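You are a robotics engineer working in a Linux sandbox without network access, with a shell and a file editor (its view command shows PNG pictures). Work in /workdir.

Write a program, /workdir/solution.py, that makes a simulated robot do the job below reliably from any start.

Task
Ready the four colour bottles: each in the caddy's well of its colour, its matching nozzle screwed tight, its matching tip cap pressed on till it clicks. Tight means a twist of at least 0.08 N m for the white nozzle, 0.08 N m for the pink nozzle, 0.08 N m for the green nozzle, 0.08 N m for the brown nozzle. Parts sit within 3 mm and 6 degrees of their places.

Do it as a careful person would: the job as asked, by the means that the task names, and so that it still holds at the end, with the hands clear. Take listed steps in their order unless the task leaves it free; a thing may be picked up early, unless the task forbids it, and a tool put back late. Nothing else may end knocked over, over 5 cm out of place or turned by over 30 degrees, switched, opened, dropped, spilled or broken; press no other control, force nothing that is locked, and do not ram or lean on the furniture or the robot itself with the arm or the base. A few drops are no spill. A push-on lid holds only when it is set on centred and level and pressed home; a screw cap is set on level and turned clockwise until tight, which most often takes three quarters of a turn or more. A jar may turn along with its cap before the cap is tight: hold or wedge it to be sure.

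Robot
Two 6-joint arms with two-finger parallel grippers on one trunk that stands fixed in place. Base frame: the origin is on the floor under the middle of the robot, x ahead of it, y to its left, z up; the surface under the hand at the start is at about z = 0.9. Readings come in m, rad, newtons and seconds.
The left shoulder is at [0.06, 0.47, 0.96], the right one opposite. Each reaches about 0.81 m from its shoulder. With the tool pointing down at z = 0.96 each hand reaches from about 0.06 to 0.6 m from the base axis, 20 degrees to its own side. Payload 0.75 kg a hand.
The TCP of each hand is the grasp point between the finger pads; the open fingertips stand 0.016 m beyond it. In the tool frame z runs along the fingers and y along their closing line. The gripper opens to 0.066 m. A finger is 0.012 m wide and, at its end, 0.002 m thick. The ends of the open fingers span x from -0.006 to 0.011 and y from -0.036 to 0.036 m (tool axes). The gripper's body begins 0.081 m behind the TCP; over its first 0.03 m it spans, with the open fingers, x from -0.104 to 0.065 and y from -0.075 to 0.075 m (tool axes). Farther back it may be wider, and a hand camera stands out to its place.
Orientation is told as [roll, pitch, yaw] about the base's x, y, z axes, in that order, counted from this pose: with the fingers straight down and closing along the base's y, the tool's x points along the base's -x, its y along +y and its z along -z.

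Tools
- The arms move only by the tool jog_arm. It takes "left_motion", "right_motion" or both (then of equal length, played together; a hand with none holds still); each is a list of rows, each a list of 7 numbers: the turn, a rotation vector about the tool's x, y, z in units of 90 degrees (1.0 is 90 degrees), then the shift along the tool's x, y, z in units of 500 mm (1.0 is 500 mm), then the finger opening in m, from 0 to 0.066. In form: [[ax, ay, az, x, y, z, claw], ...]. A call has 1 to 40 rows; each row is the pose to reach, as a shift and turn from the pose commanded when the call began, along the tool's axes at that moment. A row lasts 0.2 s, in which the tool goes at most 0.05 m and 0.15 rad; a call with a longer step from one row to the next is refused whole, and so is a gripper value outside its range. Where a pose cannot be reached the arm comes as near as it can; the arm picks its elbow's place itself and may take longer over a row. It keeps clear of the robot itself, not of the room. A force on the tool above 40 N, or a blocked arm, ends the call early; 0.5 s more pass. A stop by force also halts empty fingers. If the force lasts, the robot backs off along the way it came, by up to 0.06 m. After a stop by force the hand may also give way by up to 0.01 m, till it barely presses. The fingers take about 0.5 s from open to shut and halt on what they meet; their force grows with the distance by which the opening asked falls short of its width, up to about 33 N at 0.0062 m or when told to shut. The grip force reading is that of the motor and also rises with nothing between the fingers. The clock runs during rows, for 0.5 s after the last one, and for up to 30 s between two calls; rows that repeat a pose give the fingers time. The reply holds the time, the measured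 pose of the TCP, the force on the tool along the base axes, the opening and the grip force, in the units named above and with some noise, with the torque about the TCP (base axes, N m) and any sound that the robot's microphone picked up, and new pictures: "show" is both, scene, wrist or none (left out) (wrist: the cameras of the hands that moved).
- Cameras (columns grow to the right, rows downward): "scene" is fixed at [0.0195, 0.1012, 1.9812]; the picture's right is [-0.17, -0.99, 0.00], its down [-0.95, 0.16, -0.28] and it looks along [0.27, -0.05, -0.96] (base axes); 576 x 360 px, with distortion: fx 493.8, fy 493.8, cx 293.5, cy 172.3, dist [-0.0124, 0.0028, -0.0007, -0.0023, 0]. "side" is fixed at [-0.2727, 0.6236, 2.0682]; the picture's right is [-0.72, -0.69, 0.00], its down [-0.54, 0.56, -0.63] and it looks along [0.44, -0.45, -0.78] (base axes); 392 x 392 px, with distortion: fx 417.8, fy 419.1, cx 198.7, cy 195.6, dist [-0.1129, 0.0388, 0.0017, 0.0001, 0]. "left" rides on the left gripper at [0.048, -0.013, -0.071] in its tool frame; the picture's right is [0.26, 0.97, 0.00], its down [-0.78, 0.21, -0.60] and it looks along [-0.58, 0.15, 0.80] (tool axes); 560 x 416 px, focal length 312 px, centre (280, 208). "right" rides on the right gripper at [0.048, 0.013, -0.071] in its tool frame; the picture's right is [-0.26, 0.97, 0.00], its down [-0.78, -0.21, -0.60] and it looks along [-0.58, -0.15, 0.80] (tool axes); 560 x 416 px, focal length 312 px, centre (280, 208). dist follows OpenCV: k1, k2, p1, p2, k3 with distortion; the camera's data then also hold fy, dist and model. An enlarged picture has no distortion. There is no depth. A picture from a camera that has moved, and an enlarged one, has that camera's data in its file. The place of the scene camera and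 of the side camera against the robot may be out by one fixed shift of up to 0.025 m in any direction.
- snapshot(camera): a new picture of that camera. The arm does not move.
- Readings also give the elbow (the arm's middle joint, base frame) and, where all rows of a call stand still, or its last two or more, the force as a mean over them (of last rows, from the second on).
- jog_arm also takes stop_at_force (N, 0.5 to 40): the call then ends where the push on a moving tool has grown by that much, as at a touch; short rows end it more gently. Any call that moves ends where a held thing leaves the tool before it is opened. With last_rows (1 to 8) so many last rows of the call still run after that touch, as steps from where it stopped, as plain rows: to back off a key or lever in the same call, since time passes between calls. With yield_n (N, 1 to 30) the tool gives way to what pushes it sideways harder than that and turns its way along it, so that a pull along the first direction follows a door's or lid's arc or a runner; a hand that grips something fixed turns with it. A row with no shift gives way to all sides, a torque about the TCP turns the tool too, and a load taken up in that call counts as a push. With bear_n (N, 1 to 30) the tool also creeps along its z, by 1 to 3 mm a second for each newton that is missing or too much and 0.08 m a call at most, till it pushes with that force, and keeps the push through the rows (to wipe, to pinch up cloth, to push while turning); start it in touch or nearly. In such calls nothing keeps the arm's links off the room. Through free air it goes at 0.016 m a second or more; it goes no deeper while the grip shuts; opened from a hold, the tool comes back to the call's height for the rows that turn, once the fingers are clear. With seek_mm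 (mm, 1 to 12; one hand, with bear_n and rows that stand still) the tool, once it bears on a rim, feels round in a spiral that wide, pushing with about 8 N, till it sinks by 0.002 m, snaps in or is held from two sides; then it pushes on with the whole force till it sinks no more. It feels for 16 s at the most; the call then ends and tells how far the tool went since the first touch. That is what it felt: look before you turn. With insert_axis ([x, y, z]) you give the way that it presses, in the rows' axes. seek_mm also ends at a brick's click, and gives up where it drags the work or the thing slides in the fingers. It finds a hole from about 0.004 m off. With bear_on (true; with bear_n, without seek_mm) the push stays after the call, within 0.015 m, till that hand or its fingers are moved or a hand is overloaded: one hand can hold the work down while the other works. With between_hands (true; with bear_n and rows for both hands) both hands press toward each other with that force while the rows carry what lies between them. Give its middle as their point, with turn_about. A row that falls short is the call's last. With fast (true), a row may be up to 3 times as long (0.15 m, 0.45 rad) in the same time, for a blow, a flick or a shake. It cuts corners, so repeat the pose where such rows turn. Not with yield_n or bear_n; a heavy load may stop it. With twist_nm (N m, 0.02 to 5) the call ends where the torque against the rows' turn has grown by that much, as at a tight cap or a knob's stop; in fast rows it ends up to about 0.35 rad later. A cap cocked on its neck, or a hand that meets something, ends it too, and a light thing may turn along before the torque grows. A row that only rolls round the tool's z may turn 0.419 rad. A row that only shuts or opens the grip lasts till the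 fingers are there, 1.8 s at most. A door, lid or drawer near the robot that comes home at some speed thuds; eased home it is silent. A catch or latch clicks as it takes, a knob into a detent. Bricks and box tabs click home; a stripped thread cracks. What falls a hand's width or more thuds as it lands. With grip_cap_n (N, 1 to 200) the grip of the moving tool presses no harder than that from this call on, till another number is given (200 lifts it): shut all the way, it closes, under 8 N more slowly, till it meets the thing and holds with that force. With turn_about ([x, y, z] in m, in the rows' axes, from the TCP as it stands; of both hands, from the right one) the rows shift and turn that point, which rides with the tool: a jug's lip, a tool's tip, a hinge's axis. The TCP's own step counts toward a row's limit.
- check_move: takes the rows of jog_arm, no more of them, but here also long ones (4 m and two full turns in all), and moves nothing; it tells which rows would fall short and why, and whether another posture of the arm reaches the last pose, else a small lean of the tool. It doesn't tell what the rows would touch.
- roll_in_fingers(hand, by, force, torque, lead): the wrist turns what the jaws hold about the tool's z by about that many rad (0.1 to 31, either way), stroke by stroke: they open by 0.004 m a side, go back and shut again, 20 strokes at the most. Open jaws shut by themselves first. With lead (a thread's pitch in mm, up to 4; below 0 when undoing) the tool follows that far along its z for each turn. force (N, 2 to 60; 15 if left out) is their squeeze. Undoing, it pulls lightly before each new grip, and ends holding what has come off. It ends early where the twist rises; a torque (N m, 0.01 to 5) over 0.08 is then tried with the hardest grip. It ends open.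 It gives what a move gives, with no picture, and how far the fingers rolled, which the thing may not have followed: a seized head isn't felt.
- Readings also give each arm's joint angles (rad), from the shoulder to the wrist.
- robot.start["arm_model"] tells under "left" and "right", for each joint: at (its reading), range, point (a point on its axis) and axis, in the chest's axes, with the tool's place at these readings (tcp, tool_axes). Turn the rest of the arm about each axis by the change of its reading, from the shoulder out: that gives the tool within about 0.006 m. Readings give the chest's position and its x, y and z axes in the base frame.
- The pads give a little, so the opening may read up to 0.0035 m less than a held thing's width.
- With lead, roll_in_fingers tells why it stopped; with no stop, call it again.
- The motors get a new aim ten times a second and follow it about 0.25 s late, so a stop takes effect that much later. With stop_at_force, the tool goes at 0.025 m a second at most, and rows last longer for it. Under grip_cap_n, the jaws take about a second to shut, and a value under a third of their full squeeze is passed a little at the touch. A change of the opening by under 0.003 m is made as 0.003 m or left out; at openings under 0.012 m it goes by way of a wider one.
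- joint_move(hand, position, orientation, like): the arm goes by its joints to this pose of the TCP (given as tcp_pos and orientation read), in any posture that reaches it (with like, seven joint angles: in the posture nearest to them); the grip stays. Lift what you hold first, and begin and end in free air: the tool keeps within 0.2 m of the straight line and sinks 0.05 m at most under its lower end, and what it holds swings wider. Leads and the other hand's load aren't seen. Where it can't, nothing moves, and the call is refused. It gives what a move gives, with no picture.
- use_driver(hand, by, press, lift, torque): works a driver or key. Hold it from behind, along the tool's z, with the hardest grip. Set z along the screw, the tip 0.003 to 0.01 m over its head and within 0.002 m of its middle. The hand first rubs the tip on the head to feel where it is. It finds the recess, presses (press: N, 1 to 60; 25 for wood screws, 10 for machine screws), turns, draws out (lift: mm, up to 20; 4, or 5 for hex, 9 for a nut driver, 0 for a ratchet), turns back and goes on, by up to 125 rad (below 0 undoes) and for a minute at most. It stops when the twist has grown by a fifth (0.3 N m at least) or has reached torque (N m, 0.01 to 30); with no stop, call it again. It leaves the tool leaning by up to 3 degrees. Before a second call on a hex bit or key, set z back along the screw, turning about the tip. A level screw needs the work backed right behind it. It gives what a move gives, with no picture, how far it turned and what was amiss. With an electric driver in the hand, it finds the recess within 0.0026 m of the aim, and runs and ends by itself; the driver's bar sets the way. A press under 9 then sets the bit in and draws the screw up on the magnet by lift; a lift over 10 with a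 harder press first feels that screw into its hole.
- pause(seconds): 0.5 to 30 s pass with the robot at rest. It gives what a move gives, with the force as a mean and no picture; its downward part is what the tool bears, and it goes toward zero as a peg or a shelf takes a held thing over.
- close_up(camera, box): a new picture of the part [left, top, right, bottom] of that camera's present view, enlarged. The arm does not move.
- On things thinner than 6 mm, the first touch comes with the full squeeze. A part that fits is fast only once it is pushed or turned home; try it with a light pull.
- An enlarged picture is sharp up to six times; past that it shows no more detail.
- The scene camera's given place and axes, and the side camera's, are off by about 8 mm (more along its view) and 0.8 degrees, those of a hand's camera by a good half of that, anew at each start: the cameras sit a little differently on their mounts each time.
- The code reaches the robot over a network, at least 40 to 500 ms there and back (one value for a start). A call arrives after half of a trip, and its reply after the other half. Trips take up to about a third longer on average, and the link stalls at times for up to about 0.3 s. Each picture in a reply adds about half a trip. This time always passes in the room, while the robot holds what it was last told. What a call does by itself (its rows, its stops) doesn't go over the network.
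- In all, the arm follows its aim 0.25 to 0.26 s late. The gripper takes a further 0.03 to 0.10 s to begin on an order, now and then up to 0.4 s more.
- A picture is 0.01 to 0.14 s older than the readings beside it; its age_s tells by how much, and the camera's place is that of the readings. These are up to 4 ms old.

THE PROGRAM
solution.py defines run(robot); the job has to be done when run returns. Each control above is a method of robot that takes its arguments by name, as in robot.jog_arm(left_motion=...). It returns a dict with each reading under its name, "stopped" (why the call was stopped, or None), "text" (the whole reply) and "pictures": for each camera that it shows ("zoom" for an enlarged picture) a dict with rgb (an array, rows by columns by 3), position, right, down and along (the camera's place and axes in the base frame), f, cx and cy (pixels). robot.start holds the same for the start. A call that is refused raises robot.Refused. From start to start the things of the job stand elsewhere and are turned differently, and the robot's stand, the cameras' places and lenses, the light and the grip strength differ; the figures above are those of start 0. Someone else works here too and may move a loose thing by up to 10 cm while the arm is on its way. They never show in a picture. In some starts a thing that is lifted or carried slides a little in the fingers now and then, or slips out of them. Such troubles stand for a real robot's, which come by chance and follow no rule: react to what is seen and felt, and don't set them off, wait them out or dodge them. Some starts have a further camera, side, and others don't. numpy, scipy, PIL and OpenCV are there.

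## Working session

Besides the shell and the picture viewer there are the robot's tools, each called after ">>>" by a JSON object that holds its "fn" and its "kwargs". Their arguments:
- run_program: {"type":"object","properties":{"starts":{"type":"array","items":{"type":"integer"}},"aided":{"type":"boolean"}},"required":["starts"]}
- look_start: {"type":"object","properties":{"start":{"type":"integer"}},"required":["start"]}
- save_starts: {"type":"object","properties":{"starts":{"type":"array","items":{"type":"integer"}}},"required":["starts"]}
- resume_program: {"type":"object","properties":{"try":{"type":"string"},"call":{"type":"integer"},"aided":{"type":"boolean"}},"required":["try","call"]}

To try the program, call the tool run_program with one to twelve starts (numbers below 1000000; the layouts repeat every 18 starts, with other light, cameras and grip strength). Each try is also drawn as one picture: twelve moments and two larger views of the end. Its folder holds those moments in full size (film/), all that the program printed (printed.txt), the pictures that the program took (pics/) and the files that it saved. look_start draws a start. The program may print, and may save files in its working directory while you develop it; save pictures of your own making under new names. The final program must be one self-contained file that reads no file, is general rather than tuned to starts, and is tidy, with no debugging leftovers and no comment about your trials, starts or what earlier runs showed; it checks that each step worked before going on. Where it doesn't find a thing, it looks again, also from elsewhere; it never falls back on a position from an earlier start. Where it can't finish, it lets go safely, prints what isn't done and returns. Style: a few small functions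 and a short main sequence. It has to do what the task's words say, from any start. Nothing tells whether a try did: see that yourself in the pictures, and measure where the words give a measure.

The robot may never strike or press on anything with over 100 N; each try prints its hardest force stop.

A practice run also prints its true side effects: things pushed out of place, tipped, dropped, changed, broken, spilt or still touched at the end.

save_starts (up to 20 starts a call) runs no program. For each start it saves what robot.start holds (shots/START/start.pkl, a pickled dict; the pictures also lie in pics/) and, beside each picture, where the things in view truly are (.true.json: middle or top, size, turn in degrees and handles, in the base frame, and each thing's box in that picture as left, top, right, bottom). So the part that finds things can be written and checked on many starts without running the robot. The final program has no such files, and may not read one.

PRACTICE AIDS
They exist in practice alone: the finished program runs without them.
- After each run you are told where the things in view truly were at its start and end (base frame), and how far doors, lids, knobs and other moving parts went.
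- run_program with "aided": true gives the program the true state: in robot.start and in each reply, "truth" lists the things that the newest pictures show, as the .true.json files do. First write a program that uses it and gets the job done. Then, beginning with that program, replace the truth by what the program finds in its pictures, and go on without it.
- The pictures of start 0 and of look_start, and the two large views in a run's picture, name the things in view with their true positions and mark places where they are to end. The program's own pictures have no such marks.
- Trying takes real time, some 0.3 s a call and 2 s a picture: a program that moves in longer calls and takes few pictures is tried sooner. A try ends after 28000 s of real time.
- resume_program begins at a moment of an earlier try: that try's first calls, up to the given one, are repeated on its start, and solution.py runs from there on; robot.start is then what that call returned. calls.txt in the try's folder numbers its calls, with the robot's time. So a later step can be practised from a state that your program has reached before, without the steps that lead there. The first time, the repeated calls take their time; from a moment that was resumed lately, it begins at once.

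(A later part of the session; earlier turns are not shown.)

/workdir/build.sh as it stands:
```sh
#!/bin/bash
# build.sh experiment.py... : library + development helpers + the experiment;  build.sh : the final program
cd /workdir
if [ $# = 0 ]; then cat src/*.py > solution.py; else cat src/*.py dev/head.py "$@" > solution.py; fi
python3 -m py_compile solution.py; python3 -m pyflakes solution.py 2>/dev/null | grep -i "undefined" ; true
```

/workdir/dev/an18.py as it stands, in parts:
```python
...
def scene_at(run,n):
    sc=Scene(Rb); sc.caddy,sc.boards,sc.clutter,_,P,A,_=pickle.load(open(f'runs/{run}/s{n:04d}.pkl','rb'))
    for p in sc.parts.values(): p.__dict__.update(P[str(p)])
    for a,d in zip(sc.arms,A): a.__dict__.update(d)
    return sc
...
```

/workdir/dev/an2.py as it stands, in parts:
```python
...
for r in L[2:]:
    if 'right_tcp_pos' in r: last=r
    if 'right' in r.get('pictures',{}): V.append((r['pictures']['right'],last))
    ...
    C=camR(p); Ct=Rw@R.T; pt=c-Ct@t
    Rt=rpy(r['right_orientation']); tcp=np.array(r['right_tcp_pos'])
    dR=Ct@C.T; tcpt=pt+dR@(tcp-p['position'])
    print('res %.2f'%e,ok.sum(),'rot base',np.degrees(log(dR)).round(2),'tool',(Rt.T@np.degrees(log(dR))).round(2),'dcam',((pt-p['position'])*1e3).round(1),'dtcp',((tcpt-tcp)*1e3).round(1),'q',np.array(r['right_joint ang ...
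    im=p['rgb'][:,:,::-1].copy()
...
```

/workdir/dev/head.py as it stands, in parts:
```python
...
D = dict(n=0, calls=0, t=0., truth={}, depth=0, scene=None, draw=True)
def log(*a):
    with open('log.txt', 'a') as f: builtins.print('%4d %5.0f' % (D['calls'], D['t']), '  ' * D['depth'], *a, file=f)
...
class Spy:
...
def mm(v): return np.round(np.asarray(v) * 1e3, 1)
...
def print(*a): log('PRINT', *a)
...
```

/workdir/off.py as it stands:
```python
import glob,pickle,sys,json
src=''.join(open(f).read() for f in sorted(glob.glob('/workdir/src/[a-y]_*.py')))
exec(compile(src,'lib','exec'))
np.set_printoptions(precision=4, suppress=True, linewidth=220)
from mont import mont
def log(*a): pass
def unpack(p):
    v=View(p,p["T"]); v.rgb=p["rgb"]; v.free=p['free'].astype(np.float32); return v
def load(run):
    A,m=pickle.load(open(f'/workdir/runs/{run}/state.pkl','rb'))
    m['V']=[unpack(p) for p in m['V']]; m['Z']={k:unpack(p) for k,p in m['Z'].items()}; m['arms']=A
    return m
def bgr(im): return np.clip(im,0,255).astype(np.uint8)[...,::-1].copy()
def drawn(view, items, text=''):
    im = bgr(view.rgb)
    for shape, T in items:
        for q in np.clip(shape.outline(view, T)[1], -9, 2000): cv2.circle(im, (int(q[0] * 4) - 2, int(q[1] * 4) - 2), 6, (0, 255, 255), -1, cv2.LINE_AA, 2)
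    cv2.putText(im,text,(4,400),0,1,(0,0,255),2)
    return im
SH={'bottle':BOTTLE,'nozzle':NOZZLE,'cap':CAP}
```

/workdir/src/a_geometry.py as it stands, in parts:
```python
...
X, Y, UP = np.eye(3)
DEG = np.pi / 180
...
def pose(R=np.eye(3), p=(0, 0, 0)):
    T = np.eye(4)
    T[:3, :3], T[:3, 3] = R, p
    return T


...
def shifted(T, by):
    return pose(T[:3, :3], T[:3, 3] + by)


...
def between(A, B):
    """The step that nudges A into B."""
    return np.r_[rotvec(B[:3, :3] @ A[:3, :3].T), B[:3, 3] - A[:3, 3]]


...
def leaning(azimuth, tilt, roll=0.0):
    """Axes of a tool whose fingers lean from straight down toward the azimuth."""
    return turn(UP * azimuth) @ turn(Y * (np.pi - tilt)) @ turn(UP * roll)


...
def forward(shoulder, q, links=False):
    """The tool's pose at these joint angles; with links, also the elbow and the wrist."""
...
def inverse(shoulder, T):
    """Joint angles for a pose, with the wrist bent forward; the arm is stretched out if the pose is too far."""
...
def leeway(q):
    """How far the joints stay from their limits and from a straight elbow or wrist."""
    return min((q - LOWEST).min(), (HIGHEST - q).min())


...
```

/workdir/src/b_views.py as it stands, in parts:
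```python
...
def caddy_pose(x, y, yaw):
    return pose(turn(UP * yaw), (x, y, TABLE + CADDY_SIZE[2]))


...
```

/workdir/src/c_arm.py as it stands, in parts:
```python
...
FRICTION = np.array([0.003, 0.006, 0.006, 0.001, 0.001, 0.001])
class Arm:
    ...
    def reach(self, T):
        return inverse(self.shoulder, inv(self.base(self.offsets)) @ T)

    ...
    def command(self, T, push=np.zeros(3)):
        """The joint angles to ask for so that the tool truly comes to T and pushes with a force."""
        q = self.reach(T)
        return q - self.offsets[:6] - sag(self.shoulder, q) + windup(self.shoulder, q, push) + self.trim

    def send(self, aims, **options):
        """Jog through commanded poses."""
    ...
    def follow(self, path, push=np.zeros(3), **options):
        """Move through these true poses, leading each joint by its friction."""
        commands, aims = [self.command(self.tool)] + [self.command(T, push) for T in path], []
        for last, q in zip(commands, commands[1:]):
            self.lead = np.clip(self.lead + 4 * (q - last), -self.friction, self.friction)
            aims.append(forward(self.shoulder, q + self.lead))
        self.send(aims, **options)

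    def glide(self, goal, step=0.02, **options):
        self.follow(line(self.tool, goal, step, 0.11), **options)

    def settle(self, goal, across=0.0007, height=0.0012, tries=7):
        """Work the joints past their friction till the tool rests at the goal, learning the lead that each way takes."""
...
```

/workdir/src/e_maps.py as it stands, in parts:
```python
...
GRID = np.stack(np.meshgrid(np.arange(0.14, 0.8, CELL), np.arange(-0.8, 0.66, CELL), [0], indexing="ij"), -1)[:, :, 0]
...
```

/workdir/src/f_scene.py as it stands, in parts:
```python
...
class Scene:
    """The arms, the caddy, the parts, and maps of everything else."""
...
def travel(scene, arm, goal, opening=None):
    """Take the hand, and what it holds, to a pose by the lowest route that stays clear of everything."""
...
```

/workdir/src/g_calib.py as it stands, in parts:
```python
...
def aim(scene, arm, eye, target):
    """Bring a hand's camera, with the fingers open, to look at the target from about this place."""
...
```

View /workdir/v/m.png

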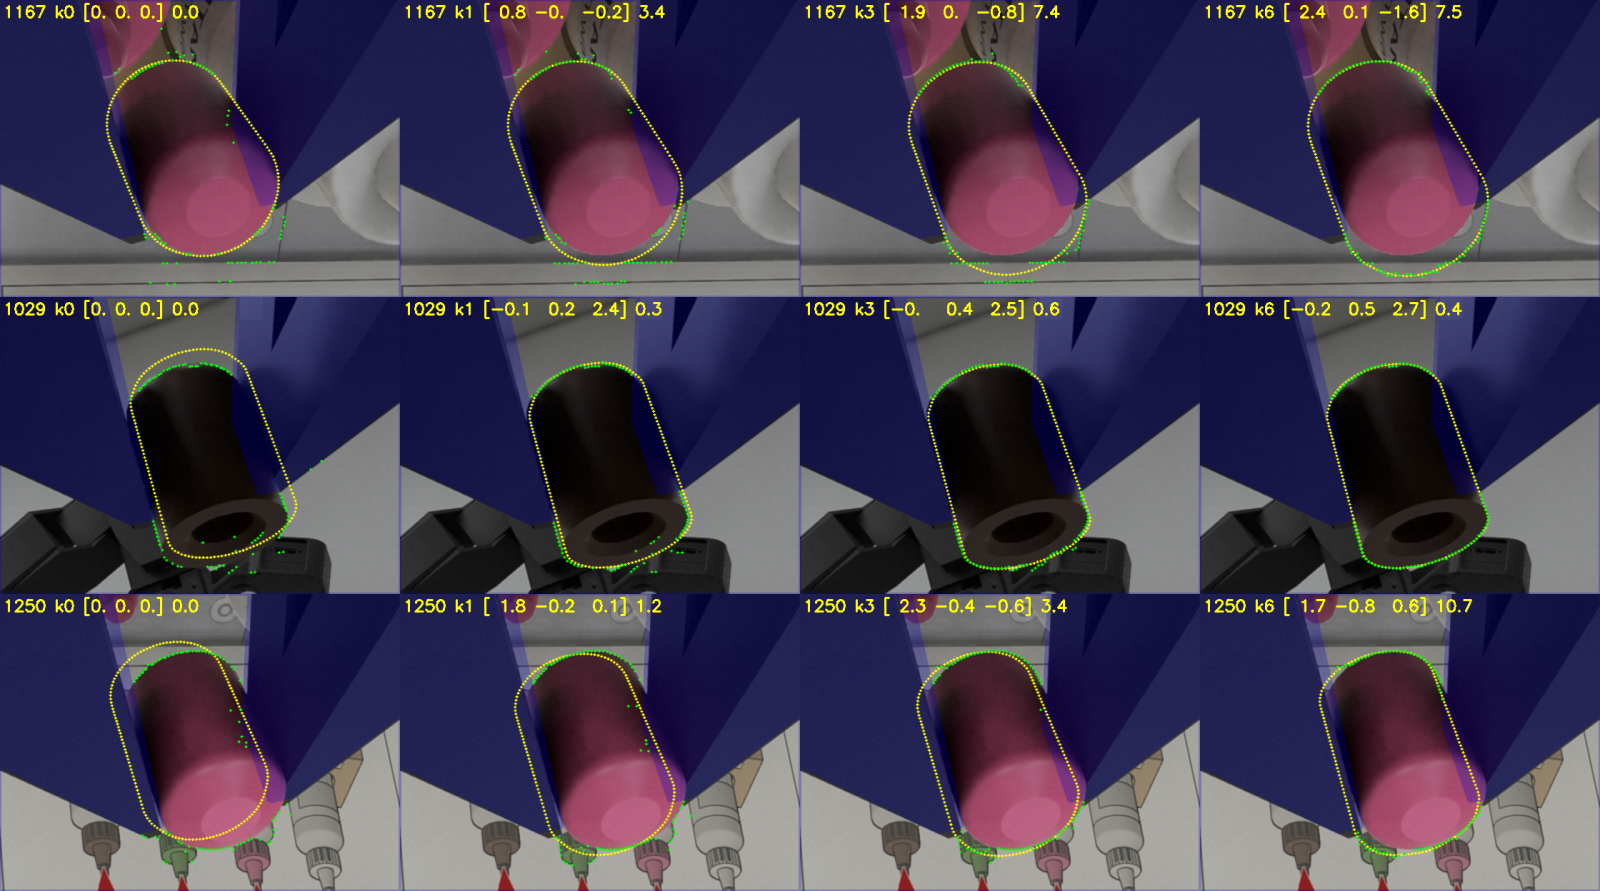

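```bash
cd /workdir && awk '$1>=1284 && $1<=1300' runs/038_start13/log.txt | cut -c1-200; sed -n '1280,1296p' runs/038_start13/calls.txt; tail -4 runs/038_start13/settle.txt | cut -c1-250; python3 - <<'E'
import sys; sys.path.insert(0,'dev')
from an18 import *
for n in (1152,1292,1310,1325):
    sc=scene_at('038_start13',n); a=sc.arms[0]; print(n,inverse(a.shoulder,a.aim),a.aim[:3,3],a.trim*1e3)
import json
fs=sorted(glob.glob('runs/038_start13/pics/*.json'))
for f in fs[-4:]: print(f,{k:v for k,v in json.load(open(f)).items() if k in('position','along')})
E
```

```text
1284  2199  !! jog_arm None heard: thud
1286  2201  observe pink tip cap share 0.43 moved [2.6 0.5 0.2] 0.1deg est-truth [-88.8   4.7 155.7] z0.9070 tilt 90/0
1289  2213  PRINT the right arm did not get to [ 0.27 -0.47  1.17]
1290  2216  PRINT the right arm did not get to [ 0.27 -0.47  1.17]
1291  2221  PRINT the right arm did not get to [ 0.27 -0.47  1.17]
1292  2224  PRINT the right arm did not get to [ 0.27 -0.47  1.17]
1292  2224  == saved ready_cap pink tip cap False
1292  2224  plan white tip cap right lean 120 roll 1 [0.707 0.707 0.    0.333 0.133 0.906]
1294  2258  PRINT the right arm did not get to [ 0.35  -0.189  0.962]
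1294  2258  plan white tip cap right lean 120 roll 1 [0.707 0.707 0.    0.333 0.133 0.906]
1298  2291  PRINT the right arm did not get to [ 0.35  -0.189  0.962]
1298  2291  plan white tip cap right lean 120 roll 1 [0.707 0.707 0.    0.333 0.133 0.906]
1280 2194.3 s jog_arm
1281 2195.6 s jog_arm
1282 2196.9 s jog_arm
1283 2197.8 s jog_arm
1284 2199.1 s jog_arm
1285 2200.6 s jog_arm
1286 2200.8 s close_up
1287 2206.2 s jog_arm
1288 2211.2 s jog_arm
1289 2212.7 s jog_arm
1290 2216.5 s jog_arm
1291 2221.0 s jog_arm
1292 2224.5 s jog_arm
1293 2256.1 s jog_arm
1294 2257.6 s jog_arm
1295 2285.9 s jog_arm
1296 2289.0 s jog_arm
1255 right 1.4,-1.7,2.6 -0.5,0.8,-1.6 -1.1,0.7,-4.1 -0.5,0.5,-2.1 -0.5,0.4,1.1 | fr [ 5.  10.6 10.   2.8  4.1  1.1] trim [-1.2 -6.1  2.1 -1.8  2.4  2.2]
1264 right 0.2,1.2,-0.7 0.1,1.0,-0.9 -0.2,0.6,-2.2 -1.3,2.4,2.6 -0.9,-1.1,-0.9 -0.1,-0.8,-1.2 0.3,0.8,1.0 -1.1,0.8,-0.0 | fr [ 5.  12.4  5.6  1.4  2.6  1.3] trim [-1.2 -8.8  6.  -1.5  3.1  5.2]
1272 right 0.1,-0.9,2.7 0.3,-0.3,-1.0 | fr [ 5.  14.2  6.1  3.4  2.2  1.8] trim [-1.2 -7.   6.6 -3.5  2.7  5.7]
1275 right 0.0,-0.4,1.2 0.3,-0.1,-0.2 | fr [ 5.  14.8  5.1  0.9  1.6  0.5] trim [-1.2 -6.3  5.6 -1.   2.   4.4]
1152 [ 1.3931  0.5877  1.3471 -1.5547  1.4806 -1.1211] [ 0.3461 -0.0013  1.0604] [ 0.446  -4.5564  2.8229  3.4347  2.3991 -0.6852]
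1292 [-0.0569 -0.4227  1.6285  0.0783  1.9933  0.0518] [ 0.2602 -0.4671  1.1663] [-1.2405 -6.3273  5.5596 -1.0103  2.006   4.3917]
1310 [ 0.908  -0.0308  2.0275 -0.4402  0.8594 -1.9844] [ 0.3481 -0.2056  0.9593] [-1.2405 -6.3273  5.5596 -1.0103  2.006   4.3917]
1325 [-0.0554 -0.4227  1.6183  0.0764  1.9902  0.0518] [ 0.2618 -0.4672  1.169 ] [-1.2405 -6.3273  5.5596 -1.0103  2.006   4.3917]
runs/038_start13/pics/969_zoom.json {'position': [0.2674, 0.1167, 0.9562], 'along': [0.9352, 0.2535, -0.2474]}
runs/038_start13/pics/987_zoom.json {'position': [0.3457, 0.1718, 1.0381], 'along': [-0.3607, -0.2502, -0.8985]}
runs/038_start13/pics/997_zoom.json {'position': [0.3571, 0.1704, 1.0298], 'along': [-0.3669, -0.274, -0.889]}
runs/038_start13/pics/999_zoom.json {'position': [0.4599, 0.1729, 1.1495], 'along': [-0.3641, -0.2685, -0.8919]}
```

```bash
cd /workdir && awk '($1>=425 && $1<=540) || ($1>=726 && $1<=790)' runs/038_start13/log.txt | grep -v "push \[.*-17" | cut -c1-140 | sed 's/ right p / /; s/M \[.*//; s/stopped in row.*//' ; echo; awk '($1>=868 && $1<=930)' runs/038_start9/log.txt | grep -v "push \[.*-17" | cut -c1-140 | sed 's/ right p / /; s/M \[.*//; s/stopped in row.*//' 
```

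```text
 430   806  observe green bottle share 0.23 moved [-1.7 -0.2 -0. ] 0.1deg est-truth [1.4 7.1 0.5] z0.9710 tilt 0/0
 433   810    push [-0. -0. -4.] off [ 0.3 -0.9  3.8] [-0.1 -0.4 -0.1] [ 379.7   35.4 1036.9] F [-4.  -8.2  6.7] 
 434   812    push [-0. -0. -8.] off [-0.  -1.   3.7] [-0.1 -1.   0.1] [ 379.3   35.3 1036.8] F [ 0.6  3.1 14.8] 
 434   812  lowered 1.8 [ 379.3   35.3 1036.8] F [ 0.6  3.1 14.8] 
 438   815  observe green nozzle share 0.86 moved [-0.2 -1.   1.7] 0.3deg est-truth [1.2 6.1 1.8] z1.0450 tilt 0/0
 438   815  stroke left lean 30 126
 444   837  observe green nozzle share 0.95 moved [-0.5  0.6 -0.9] 0.2deg est-truth [0.7 6.8 1. ] z1.0450 tilt 0/1
 452   846  closed in [0.6 0.2 0.5] left p [ 384.9   33.7 1044.6] F [ 3.1 -5.1  1.8] 
 457   855  stroke 16/16 False left p [ 387.9   32.6 1043.9] F [-3.7  3.4 -1.6] 
 466   871  stroke 16/16 False left p [ 388.2   33.1 1043.6] F [-2.   1.8 -1.3] 
 472   884  stroke 16/16 False left p [ 386.7   33.7 1040.8] F [-3.4  4.2 -2.5] 
 481   901  stroke 16/16 False left p [ 388.8   33.  1038.6] F [-0.7  0.9 -0.3] 
 487   912    !! jog_arm 
 489   914  stroke 6/16 True left p [ 383.2   36.2 1039.6] F [0.7 0.3 0.2] 
 496   930  stroke 16/16 False left p [ 389.1   33.  1038.6] F [-0.2 -0.3  0.6] 
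 502   945  stroke 16/16 False left p [ 387.7   34.6 1038.2] F [-4.8  3.8 -2.3] 
 508   962  stroke 16/16 False left p [ 387.1   33.  1037.8] F [-2.3  0.1 -1.1] 
 513   970  observe green nozzle share 1.00 moved [-0.1 -0.7  1. ] 0.0deg est-truth [1.6 7.  0.6] z1.0410 tilt 0/1
 514   970  observe green nozzle share 1.00 moved [-0.8 -1.1 -3.4] 0.5deg est-truth [1.6 7.  0.7] z1.0410 tilt 0/1
 514   970  PRINT the green nozzle is not tight yet
 514   970  stroke left lean 30 134
 516   974  observe green nozzle share 0.98 moved [ 0.1 -0.4  0. ] 0.1deg est-truth [1.7 6.6 0.7] z1.0410 tilt 0/1
 520   978  closed in [-0.  -0.5 -0.9] left p [ 383.8   31.4 1039.6] F [ 3.4 -7.1  1.6] 
 523   984    !! jog_arm 
 525   986  stroke 4/17 True left p [ 381.1   36.  1039.4] F [-0.3  0.2  0.5] 
 532   997    !! jog_arm 
 534  1000  stroke 9/17 True left p [ 384.8   36.7 1036.8] F [ 2.5 -2.3  0.1] 
 539  1006  observe green nozzle share 0.98 moved [-0.2 -0.4  1. ] 0.0deg est-truth [1.5 6.2 0.6] z1.0410 tilt 0/1
 539  1006  == saved ready_nozzle green nozzle True
 539  1006  plan pink nozzle right lean 75 roll 0 [-1.     0.     0.     0.462 -0.16   0.923]
 726  1358  plan pink nozzle right lean 45 roll 0 None
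 728  1364  observe pink nozzle share 0.89 moved [ 0.3 -1.   1.8] 0.4deg est-truth [6.3 8.  1.8] z0.9230 tilt 90/90
 739  1375  closed in [-0.3 -1.1 -1.6] [ 444.  -162.   928.4] F [ 0.3 -1.2  0. ] 
 742  1378  hold pink nozzle share 0.96 moved [0.5 0.1 1.3] 0.2deg est-truth [6.1 8.1 0.5] z0.9530 tilt 90/90
 745  1387  hold pink nozzle share 0.97 moved [-0.4  1.8 -0.1] 0.7deg est-truth [1.1 7.7 1. ] z1.0730 tilt 0/1
 752  1394  observe pink bottle share 0.77 moved [0.5 0.7 0.1] 0.3deg est-truth [1.4 8.4 0.6] z0.9710 tilt 0/0
 759  1401    push [-0. -0. -4.] off [ 1.   1.5 11.1] [ 1.2 -0.8  0.1] [ 413.5   92.7 1050.7] F [ 2.6  2.9 11.4] 
 760  1402    push [-0. -0. -8.] off [ 1.   1.2 10.8] [ 1.1 -0.8 -0. ] [ 413.5   92.5 1050.4] F [-1.5 -0.9 12.2] 
 760  1402  lowered 8.9 [ 413.5   92.5 1050.4] F [-1.5 -0.9 12.2] 
 763  1405  hold pink nozzle share 1.00 moved [-0.   0.2  0.2] 2.5deg est-truth [1.1 7.2 0.7] z1.0680 tilt 3/2
 766  1407  observe pink bottle share 0.71 moved [0.5 0.5 0.2] 0.0deg est-truth [1.9 8.9 0.7] z0.9710 tilt 0/0
 770  1412    push [-0. -0. -4.] off [-0.1  1.9 11. ] [ 1.  -1.1  0.4] [ 413.    93.6 1050.2] F [ 0.3  1.3 11.9] 
 771  1413    push [-0. -0. -8.] off [-0.2  0.8 11.1] [ 0.8 -1.   0.3] [ 412.9   92.6 1050.3] F [-0.2  0.  14.1] 
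 771  1413  lowered 9.2 [ 412.9   92.6 1050.3] F [-0.2  0.  14.1] 
 774  1416  hold pink nozzle share 1.00 moved [-0.   0.6  0.4] 1.9deg est-truth [0.8 7.8 1. ] z1.0670 tilt 2/2
 777  1418  observe pink bottle share 0.83 moved [0.1 0.8 0.2] 0.3deg est-truth [1.9 8.6 0.7] z0.9710 tilt 0/1
 787  1428    push [-0. -0. -4.] off [ 1.5  2.  11.4] [ 1.4 -1.1  0. ] [ 414.5   94.2 1050.1] F [-0.7  0.  11.1] 
 788  1430    push [-0. -0. -8.] off [ 1.6  1.4 11.4] [ 1.2 -1.  -0. ] [ 414.6   93.7 1050.1] F [ 0.   0.2 13.6] 
 788  1430  lowered 9.6 [ 414.6   93.7 1050.1] F [ 0.   0.2 13.6] 
 789  1431  PRINT the pink nozzle does not go into its place

 869  1904  hold white tip cap share 0.99 moved [0.8 0.2 0.2] 0.4deg est-truth [4.8 6.1 0.3] z1.0970 tilt 2/2
 878  1914  observe white nozzle share 0.89 moved [0.3 0.9 0.1] 1.1deg est-truth [ 2.4  6.1 -0.4] z1.0410 tilt 0/3
 881  1920    push [-0. -0. -4.] off [ 0.1 -0.4 11.6] [ 0.9 -1.9  0. ] [ 362.5   29.8 1075. ] F [ 0.1  2.3 13.7] 
 882  1921    push [-0. -0. -8.] off [-0.6 -0.4 10.1] [ 0.7 -1.7  0.2] [ 361.8   29.8 1073.6] F [-0.1  0.9 14.7] 
 882  1921  lowered 8.6 [ 361.8   29.8 1073.6] F [-0.1  0.9 14.7] 
 883  1922  ## MOVED white bottle [0.375, 0.024, 0.971] -> [0.374, 0.024, 0.979] tilt 1
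 883  1922  ## MOVED white nozzle [0.375, 0.024, 1.041] -> [0.373, 0.023, 1.048] tilt 1
 884  1924  ## MOVED white bottle [0.374, 0.024, 0.979] -> [0.374, 0.024, 0.971] tilt 0
 884  1924  ## MOVED white nozzle [0.373, 0.023, 1.048] -> [0.374, 0.024, 1.041] tilt 0
 885  1924  hold white tip cap share 1.00 moved [0.1 0.1 1.4] 8.4deg est-truth [4.7 5.7 0.3] z1.0910 tilt 9/9
 892  1932  observe white nozzle share 0.95 moved [-0.5  0.1  0.1] 0.3deg est-truth [ 2.9  6.2 -0.4] z1.0410 tilt 0/3
 902  1946    push [-0. -0. -4.] off [ 1.2  0.4 12.2] [ 0.8 -1.6 -0.3] [ 363.3   30.8 1076.2] F [-1.1 -2.7 11.2] 
 903  1947    push [-0. -0. -8.] off [ 1.   0.5 12.1] [ 0.9 -1.7 -0.1] [ 363.1   30.9 1076.1] F [ 0.1 -0.9 15.2] 
 903  1947  lowered 10.5 [ 363.1   30.9 1076.1] F [ 0.1 -0.9 15.2] 
 906  1950  hold white tip cap share 0.99 moved [ 0.  -0.3 -0.3] 0.9deg est-truth [ 4.7  5.8 -0.4] z1.0880 tilt 0/1
 914  1960  observe white nozzle share 0.92 moved [0.3 0.1 0. ] 0.1deg est-truth [ 3.2  6.2 -0.4] z1.0410 tilt 0/3
 921  1970    push [-0. -0. -4.] off [-0.6  0.4 11.8] [ 0.5 -1.3  0.3] [ 361.9   31.2 1076.3] F [-1.   0.3 11.3] 
 922  1971    push [-0. -0. -8.] off [-0.5  0.4 11.8] [ 0.4 -1.3  0.3] [ 362.    31.2 1076.3] F [-0.3  0.2 15. ] 
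 922  1971  lowered 10.1 [ 362.    31.2 1076.3] F [-0.3  0.2 15. ] 
 923  1973  PRINT the white tip cap does not go into its place
```

```bash
cd /workdir && cat > dev/x6.py <<'E'
def run(robot):
  try:
    scene = Scene(Spy(robot)); scene.clutter = np.ones(GRID.shape[:2]), np.zeros(GRID.shape[:2]); scene.caddy = caddy_pose(.4, 0, -1.6)
    arm = scene.arms[0]; out = []
    travel(scene, scene.arms[1], scene.arms[1].home)
    for p, lean in (((.40, -.05, 1.16), 15), ((.41, .09, 1.16), 45), ((.36, -.04, 1.18), 90), ((.40, -.18, 1.18), 90)):
        Ts = [pose(leaning(a * DEG, lean * DEG), p) for a in range(0, 360, 15)]
        goal = max(Ts, key=lambda T: min(leeway(arm.reach(T)), .4) - .1 * abs(arm.reach(T)[3]))
        log('posture', arm.reach(goal))
        for mode in ('old', .004, .010):
            arm.trim, arm.friction = np.zeros(6), FRICTION * (1 if mode == 'old' else 1.3)
            travel(scene, arm, shifted(goal, UP * .02 + X * .01)); arm.glide(goal, .008)
            trail = [mm(between(goal, arm.tool)[3:])]
            if mode == 'old':
                arm.settle(goal); trail = D['trail']
            else:
                ways = np.sign(arm.command(shifted(goal, -UP * .005)) - arm.command(goal))
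                for k in range(4):
                    arm.lead = ways * arm.friction
                    q = arm.command(goal) + arm.lead; back = q - ways * (2 * arm.friction + mode)
                    arm.send([forward(arm.shoulder, x) for x in (back, back, back, (back + q) / 2, q)])
                    error = arm.command(goal) - arm.command(arm.tool)
                    trail.append(mm(between(goal, arm.tool)[3:])); out.append((mode, k, error))
                    if k < 3: arm.trim = arm.trim + error
            down = []
            for d in (.003, .006, .009):
                arm.follow([shifted(goal, -UP * d)]); down.append(mm(between(shifted(goal, -UP * d), arm.tool)[3:]))
            log(mode, *['%.1f,%.1f,%.1f' % tuple(t) for t in trail], '| down', *['%.1f,%.1f,%.1f' % tuple(t) for t in down])
    for o in out: log(o[0], o[1], mm(o[2]))
  except Exception: log(traceback.format_exc())
E
./build.sh dev/x6.py
```

```text
(no output)
```

>>> {"fn": "run_program", "kwargs": {"starts": [13], "aided": true}}

```text
start 13: the program ran to its end; ended at 7 s after 2 calls; force stops 0; side effects: none; picture: runs/039_start13/film.png
truly, at the start (base frame, m): colour caddy middle [0.392, 0.061, 0.921], turned -114.0 degrees; white squeeze bottle middle [0.43, 0.286, 0.967], turned -140.0 degrees; pink squeeze bottle middle [0.355, 0.288, 0.967], turned -94.0 degrees; green squeeze bottle middle [0.359, 0.378, 0.967], turned -86.0 degrees; brown squeeze bottle middle [0.449, 0.374, 0.967], turned -78.0 degrees; white nozzle middle [0.411, -0.256, 0.923], turned 180.0 degrees; pink nozzle middle [0.558, -0.39, 0.915], turned 48.0 degrees; green nozzle middle [0.537, -0.263, 0.915], turned 120.0 degrees; brown nozzle middle [0.437, -0.21, 0.93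], turned -90.0 degrees; white tip cap middle [0.374, -0.19, 0.914], turned -173.0 degrees; pink tip cap middle [0.479, -0.226, 0.914], turned -37.0 degrees; green tip cap middle [0.333, -0.279, 0.914], turned 5.0 degrees; brown tip cap middle [0.371, -0.239, 0.914], turned -25.0 degrees; nozzle board middle [0.405, -0.235, 0.907], turned -90.0 degrees; bottle board middle [0.402, 0.331, 0.904], turned -92.0 degrees; colour bottle leaflet middle [0.631, 0.029, 1.033], turned -90.0 degrees
truly, at the end (base frame, m): colour caddy middle [0.392, 0.061, 0.921], turned -114.0 degrees; white squeeze bottle middle [0.43, 0.286, 0.967], turned -140.0 degrees; pink squeeze bottle middle [0.355, 0.288, 0.967], turned -94.0 degrees; green squeeze bottle middle [0.359, 0.378, 0.967], turned -86.0 degrees; brown squeeze bottle middle [0.449, 0.374, 0.967], turned -78.0 degrees; white nozzle middle [0.411, -0.256, 0.923], turned 180.0 degrees; pink nozzle middle [0.558, -0.39, 0.915], turned 48.0 degrees; green nozzle middle [0.537, -0.263, 0.915], turned 120.0 degrees; brown nozzle middle [0.437, -0.21, 0.93], turned -90.0 degrees; white tip cap middle [0.374, -0.19, 0.914], turned -173.0 degrees; pink tip cap middle [0.479, -0.226, 0.914], turned -37.0 degrees; green tip cap middle [0.333, -0.279, 0.914], turned 5.0 degrees; brown tip cap middle [0.371, -0.239, 0.914], turned -25.0 degrees; nozzle board middle [0.405, -0.235, 0.907], turned -90.0 degrees; bottle board middle [0.402, 0.331, 0.904], turned -92.0 degrees; colour bottle leaflet middle [0.631, 0.029, 1.033], turned -90.0 degrees
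```

```bash
cd /workdir && cat runs/039_start13/log.txt | tail -8; python3 - <<'E'
import pickle
s=pickle.load(open('shots/8/start.pkl','rb'))
print(s['arm_model']['right']['range'])
E
```

```text
   2     7  Traceback (most recent call last):
  File "solution.py", line 1627, in run
    travel(scene, arm, shifted(goal, UP * .02 + X * .01)); arm.glide(goal, .008)
    ~~~~~~^^^^^^^^^^^^^^^^^^^^^^^^^^^^^^^^^^^^^^^^^^^^^^^
  File "solution.py", line 985, in travel
    raise Trouble(f"the {arm.side} arm cannot reach {goal[:3, 3].round(3)}")
<run_path>.Trouble: the right arm cannot reach [ 0.41 -0.05  1.18]

[[-3.05433, 3.05433], [-1.81514, 1.22173], [0.0, 0.0], [0.03491, 3.10669], [-3.05433, 3.05433], [-1.8326, 2.19911], [-3.05433, 3.05433]]
```

```bash
cd /workdir && sed -i 's/for p, lean in .*/for p, lean in (((.38, -.05, 1.05), 15), ((.40, .09, 1.05), 45), ((.36, -.04, 1.08), 90), ((.38, -.18, 1.08), 90)):/' dev/x6.py && sed -i 's/for a in range(0, 360, 15)\]/for a in range(30, 121, 10)]/' dev/x6.py && ./build.sh dev/x6.py && python3 - <<'E'
import sys; sys.path.insert(0,'dev')
from an18 import *
arm=Scene(Rb).arms[0]
for p, lean in (((.38, -.05, 1.05), 15), ((.40, .09, 1.05), 45), ((.36, -.04, 1.08), 90), ((.38, -.18, 1.08), 90)):
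    Ts = [pose(leaning(a * DEG, lean * DEG), p) for a in range(30, 121, 10)]
    goal = max(Ts, key=lambda T: min(leeway(arm.reach(T)), .4) - .1 * abs(arm.reach(T)[3])); print(arm.reach(goal),leeway(arm.reach(goal)),leeway(arm.reach(shifted(goal,UP*.02+X*.01))))
E
```

```text
[ 0.9247  0.4268  1.0288 -0.0136  1.4245  0.0522] 0.5288196925029933 0.39037628804816593
[ 1.0189  0.5802  0.9474  0.0271  0.829  -0.0383] 0.4473534027459688 0.31705245112342983
[ 0.5712  0.5067  1.4517  1.5888  1.5267 -1.9588] 0.6723069075489645 0.662885463072338
[ 0.2718  0.3864  1.6527  1.4552  1.795  -2.0522] 0.40404321022099743 0.3905755591693907
```

>>> {"fn": "run_program", "kwargs": {"starts": [13], "aided": true}}

```text
start 13: the program ran to its end; ended at 148 s after 108 calls; force stops 0; side effects: none; picture: runs/040_start13/film.png
truly, at the start (base frame, m): colour caddy middle [0.392, 0.061, 0.921], turned -114.0 degrees; white squeeze bottle middle [0.43, 0.286, 0.967], turned -140.0 degrees; pink squeeze bottle middle [0.355, 0.288, 0.967], turned -94.0 degrees; green squeeze bottle middle [0.359, 0.378, 0.967], turned -86.0 degrees; brown squeeze bottle middle [0.449, 0.374, 0.967], turned -78.0 degrees; white nozzle middle [0.411, -0.256, 0.923], turned 180.0 degrees; pink nozzle middle [0.558, -0.39, 0.915], turned 48.0 degrees; green nozzle middle [0.537, -0.263, 0.915], turned 120.0 degrees; brown nozzle middle [0.437, -0.21, 0.93], turned -90.0 degrees; white tip cap middle [0.374, -0.19, 0.914], turned -173.0 degrees; pink tip cap middle [0.479, -0.226, 0.914], turned -37.0 degrees; green tip cap middle [0.333, -0.279, 0.914], turned 5.0 degrees; brown tip cap middle [0.371, -0.239, 0.914], turned -25.0 degrees; nozzle board middle [0.405,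 -0.235, 0.907], turned -90.0 degrees; bottle board middle [0.402, 0.331, 0.904], turned -92.0 degrees; colour bottle leaflet middle [0.631, 0.029, 1.033], turned -90.0 degrees
truly, at the end (base frame, m): colour caddy middle [0.392, 0.061, 0.921], turned -114.0 degrees; white squeeze bottle middle [0.43, 0.286, 0.967], turned -140.0 degrees; pink squeeze bottle middle [0.355, 0.288, 0.967], turned -94.0 degrees; green squeeze bottle middle [0.359, 0.378, 0.967], turned -86.0 degrees; brown squeeze bottle middle [0.449, 0.374, 0.967], turned -78.0 degrees; white nozzle middle [0.411, -0.256, 0.923], turned 180.0 degrees; pink nozzle middle [0.558, -0.39, 0.915], turned 48.0 degrees; green nozzle middle [0.537, -0.263, 0.915], turned 120.0 degrees; brown nozzle middle [0.437, -0.21, 0.93], turned -90.0 degrees; white tip cap middle [0.374, -0.19, 0.914], turned -173.0 degrees; pink tip cap middle [0.479, -0.226, 0.914], turned -37.0 degrees; green tip cap middle [0.333, -0.279, 0.914], turned 5.0 degrees; brown tip cap middle [0.371, -0.239, 0.914], turned -25.0 degrees; nozzle board middle [0.405, -0.235, 0.907], turned -90.0 degrees; bottle board middle [0.402, 0.331, 0.904], turned -92.0 degrees; colour bottle leaflet middle [0.631, 0.029, 1.033], turned -90.0 degrees
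```

```bash
cd /workdir && cut -c12-200 runs/040_start13/log.txt
```

```text
 posture [ 0.924  0.425  1.031 -0.014  1.424  0.052]
 old 1.9,-0.6,-6.2 -0.2,-0.3,-4.0 -0.2,0.1,-0.7 | down -0.6,0.8,3.0 -0.1,0.3,1.0 1.4,-0.9,4.0
 0.004 1.5,0.3,-5.2 1.2,0.4,-5.0 0.1,-0.1,-0.6 0.5,-0.1,0.2 0.2,-0.5,-1.2 | down 0.0,-0.5,-1.1 0.2,-0.4,-0.9 0.2,-0.3,-0.9
 0.01 1.9,0.3,-5.4 1.4,0.7,-6.0 0.3,-0.2,-0.5 -0.2,-0.1,0.7 0.4,-1.2,-0.3 | down 0.5,-1.4,1.8 -0.3,-0.5,2.2 -0.6,-0.2,0.7
 posture [ 1.019  0.579  0.95   0.027  0.828 -0.039]
 old 2.9,0.1,-8.6 1.8,-0.3,-3.9 -1.1,-0.4,-2.4 0.6,-1.2,0.0 0.7,0.3,1.9 -1.0,0.9,0.8 0.2,-0.4,0.3 | down 1.2,-0.3,0.0 0.6,0.3,1.3 0.5,0.3,1.5
 0.004 2.1,-0.4,-8.9 1.9,0.2,-8.3 2.2,-1.4,0.6 0.1,0.5,0.2 -2.0,0.6,-0.9 | down -1.3,-0.3,-0.9 -0.7,-0.5,-1.0 -0.2,-0.2,-1.6
 0.01 1.9,-0.3,-8.6 1.3,-0.0,-4.3 1.0,-0.3,-3.3 1.8,-0.1,-0.8 0.5,-0.9,-0.2 | down -1.7,1.1,2.5 -2.5,1.2,3.4 -2.4,0.5,3.1
 posture [ 0.571  0.506  1.453  1.589  1.527 -1.959]
 old 2.0,-0.4,-6.2 1.0,-0.0,-1.4 0.5,-0.2,1.1 | down -0.1,0.1,1.8 -0.5,0.1,2.3 0.1,0.5,1.5
 0.004 1.9,-0.5,-4.8 2.0,-0.4,-3.2 0.5,-1.0,0.1 0.4,-0.0,1.1 0.2,0.2,1.1 | down -0.3,0.1,1.4 -0.2,-0.0,0.6 -0.6,-0.2,-0.1
 0.01 1.9,-0.4,-4.4 1.3,-0.4,-1.3 1.0,-0.6,0.3 0.5,-0.8,0.2 0.4,0.2,-0.1 | down -0.1,0.5,0.1 -0.4,0.6,0.1 0.0,0.8,-0.5
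 posture [ 0.271  0.386  1.654  1.455  1.795 -2.053]
 old 2.2,-0.6,-3.5 0.8,-0.4,-2.7 -0.6,-0.6,-0.5 -0.5,-0.1,0.1 | down 0.3,0.3,1.6 0.5,0.4,0.8 0.5,0.2,-0.3
 0.004 2.2,-0.6,-1.7 1.1,-0.8,-3.0 1.2,-0.6,0.8 -0.3,0.1,0.2 -0.4,-0.2,0.8 | down -0.5,0.1,1.0 0.1,0.3,0.7 0.6,0.3,0.8
 0.01 1.1,-0.5,-3.3 0.2,-0.3,-1.0 1.0,-0.6,0.0 0.2,-0.5,0.6 -0.2,-0.5,-0.1 | down -1.2,1.0,-0.9 -0.9,1.0,-0.6 -1.0,1.0,-0.2
 0.004 0 [ 0.9 -6.9 -4.5  1.4  5.7  1.5]
 0.004 1 [ 1.4  0.1 -1.9 -2.9  1.3  3.7]
 0.004 2 [ 0.9 -0.6  1.7  0.2 -0.7 -0.1]
 0.004 3 [ 0.1 -0.4 -2.8  2.2  0.4 -1.2]
 0.01 0 [ 1.1 -9.7 -3.   0.7  5.1  3.8]
 0.01 1 [ 1.2 -3.7  5.1 -1.2 -6.1  0.4]
 0.01 2 [ 1.8  2.9 -2.7 -5.1  2.3  1.5]
 0.01 3 [ 0.6  5.2 -9.7  3.9  6.6 -2.9]
 0.004 0 [  3.  -11.7  -1.9  -3.    2.4   2.6]
 0.004 1 [ 3.7  0.2  1.9  1.7 -2.3  4.5]
 0.004 2 [-1.  -0.2 -0.3  3.2  3.3 -4.6]
 0.004 3 [-1.3  1.2 -3.9 -7.9  0.3 -0.9]
 0.01 0 [ 1.9 -8.7  5.1 -0.7 -5.7 -2.8]
 0.01 1 [ 1.3 -4.8  0.3  1.2 -1.7  0.6]
 0.01 2 [ 1.7 -3.1  2.5  3.4  1.5 -2.9]
 0.01 3 [  0.9   5.9 -13.    2.1  11.9  -3.2]
 0.004 0 [ 2.9 -3.3 -2.5  2.4  5.1  2.4]
 0.004 1 [ 2.5 -1.9  4.2  3.3 -6.  -5. ]
 0.004 2 [ 0.5  2.2  0.6 -0.3  2.1 -3.7]
 0.004 3 [-0.1  1.7  1.4 -0.2  1.7  3. ]
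 0.01 0 [ 2.2 -1.4  3.   6.9  2.3 -2.6]
 0.01 1 [ 2.2  0.1  0.1 -1.2 -0.2  3.6]
 0.01 2 [ 2.   1.6 -3.4 -2.1 -0.1 -2. ]
 0.01 3 [ 0.2 -1.7  4.1  2.4 -0.6 -2.2]
 0.004 0 [ 3.  -4.  -2.6  3.6  2.6 -4.1]
 0.004 1 [ 2.5 -0.1  3.6 -0.5 -0.1  2.6]
 0.004 2 [-0.3  0.6 -1.1 -1.1 -0.5 -0.9]
 0.004 3 [-0.2 -0.2  2.9  0.9 -4.4  0.4]
 0.01 0 [ 1.2  0.4 -2.7  1.8  2.6  1.5]
 0.01 1 [ 1.9 -2.5  5.5  2.4 -2.3 -4.3]
 0.01 2 [ 1.6  1.7 -1.8 -2.1 -0.   1.9]
 0.01 3 [ 1.1  0.9 -1.3  1.3 -0.9  0. ]
```

```bash
cd /workdir && cat > dev/x6.py <<'E'
def run(robot):
  try:
    scene = Scene(Spy(robot)); scene.clutter = np.ones(GRID.shape[:2]), np.zeros(GRID.shape[:2]); scene.caddy = caddy_pose(.4, 0, -1.6)
    arm = scene.arms[0]
    def show(tag, goal):
        r = arm.reply
        log(tag, 'pose-goal', mm(between(goal, arm.reading)), 'joints-goal', mm(arm.joints - arm.reach(goal)), 'fk(joints)-goal', mm(between(goal, forward(arm.shoulder, arm.joints))), 'IK-joints', mm(arm.reach(arm.reading) - arm.joints))
    goal = pose(leaning(60 * DEG, 45 * DEG), (.40, .09, 1.05))
    travel(scene, arm, shifted(goal, UP * .02 + X * .01)); arm.glide(goal, .008)
    log(repr(arm.reply['right_tcp_pos']), repr(arm.reply['right_orientation']), repr(arm.reply['right_joint angles']))
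    for k in range(4):
        arm.send([arm.aim]); show('rest', goal)
    ways = np.sign(arm.command(shifted(goal, -UP * .005)) - arm.command(goal)); log(ways)
    q = arm.command(goal) + ways * .006; back = q - ways * .02
    for k in range(4):
        arm.send([forward(arm.shoulder, x) for x in (back, back, back, (back + q) / 2, q)]); show('cycle', goal)
    for k in range(3):
        arm.send([arm.aim]); show('rest', goal)
    for k in range(1, 7):
        arm.send([forward(arm.shoulder, q + ways * .001 * k)]); show('on %d' % k, goal)
    q = q + ways * .006
    for k in range(1, 11):
        arm.send([forward(arm.shoulder, q - ways * .002 * k)]); show('back %d' % k, goal)
  except Exception: log(traceback.format_exc())
E
./build.sh dev/x6.py
```

```text
(no output)
```

>>> {"fn": "run_program", "kwargs": {"starts": [13], "aided": true}}

```text
start 13: the program ran to its end; ended at 40 s after 31 calls; force stops 0; side effects: none; picture: runs/041_start13/film.png
truly, at the start (base frame, m): colour caddy middle [0.392, 0.061, 0.921], turned -114.0 degrees; white squeeze bottle middle [0.43, 0.286, 0.967], turned -140.0 degrees; pink squeeze bottle middle [0.355, 0.288, 0.967], turned -94.0 degrees; green squeeze bottle middle [0.359, 0.378, 0.967], turned -86.0 degrees; brown squeeze bottle middle [0.449, 0.374, 0.967], turned -78.0 degrees; white nozzle middle [0.411, -0.256, 0.923], turned 180.0 degrees; pink nozzle middle [0.558, -0.39, 0.915], turned 48.0 degrees; green nozzle middle [0.537, -0.263, 0.915], turned 120.0 degrees; brown nozzle middle [0.437, -0.21, 0.93], turned -90.0 degrees; white tip cap middle [0.374, -0.19, 0.914], turned -173.0 degrees; pink tip cap middle [0.479, -0.226, 0.914], turned -37.0 degrees; green tip cap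 middle [0.333, -0.279, 0.914], turned 5.0 degrees; brown tip cap middle [0.371, -0.239, 0.914], turned -25.0 degrees; nozzle board middle [0.405, -0.235, 0.907], turned -90.0 degrees; bottle board middle [0.402, 0.331, 0.904], turned -92.0 degrees; colour bottle leaflet middle [0.631, 0.029, 1.033], turned -90.0 degrees
truly, at the end (base frame, m): colour caddy middle [0.392, 0.061, 0.921], turned -114.0 degrees; white squeeze bottle middle [0.43, 0.286, 0.967], turned -140.0 degrees; pink squeeze bottle middle [0.355, 0.288, 0.967], turned -94.0 degrees; green squeeze bottle middle [0.359, 0.378, 0.967], turned -86.0 degrees; brown squeeze bottle middle [0.449, 0.374, 0.967], turned -78.0 degrees; white nozzle middle [0.411, -0.256, 0.923], turned 180.0 degrees; pink nozzle middle [0.558, -0.39, 0.915], turned 48.0 degrees; green nozzle middle [0.537, -0.263, 0.915], turned 120.0 degrees; brown nozzle middle [0.437, -0.21, 0.93], turned -90.0 degrees; white tip cap middle [0.374, -0.19, 0.914], turned -173.0 degrees; pink tip cap middle [0.479, -0.226, 0.914], turned -37.0 degrees; green tip cap middle [0.333, -0.279, 0.914], turned 5.0 degrees; brown tip cap middle [0.371, -0.239, 0.914], turned -25.0 degrees; colour bottle leaflet middle [0.631, 0.029, 1.033], turned -90.0 degrees; bottle board middle [0.402, 0.331, 0.904], turned -92.0 degrees; nozzle board middle [0.405, -0.235, 0.907], turned -90.0 degrees
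```

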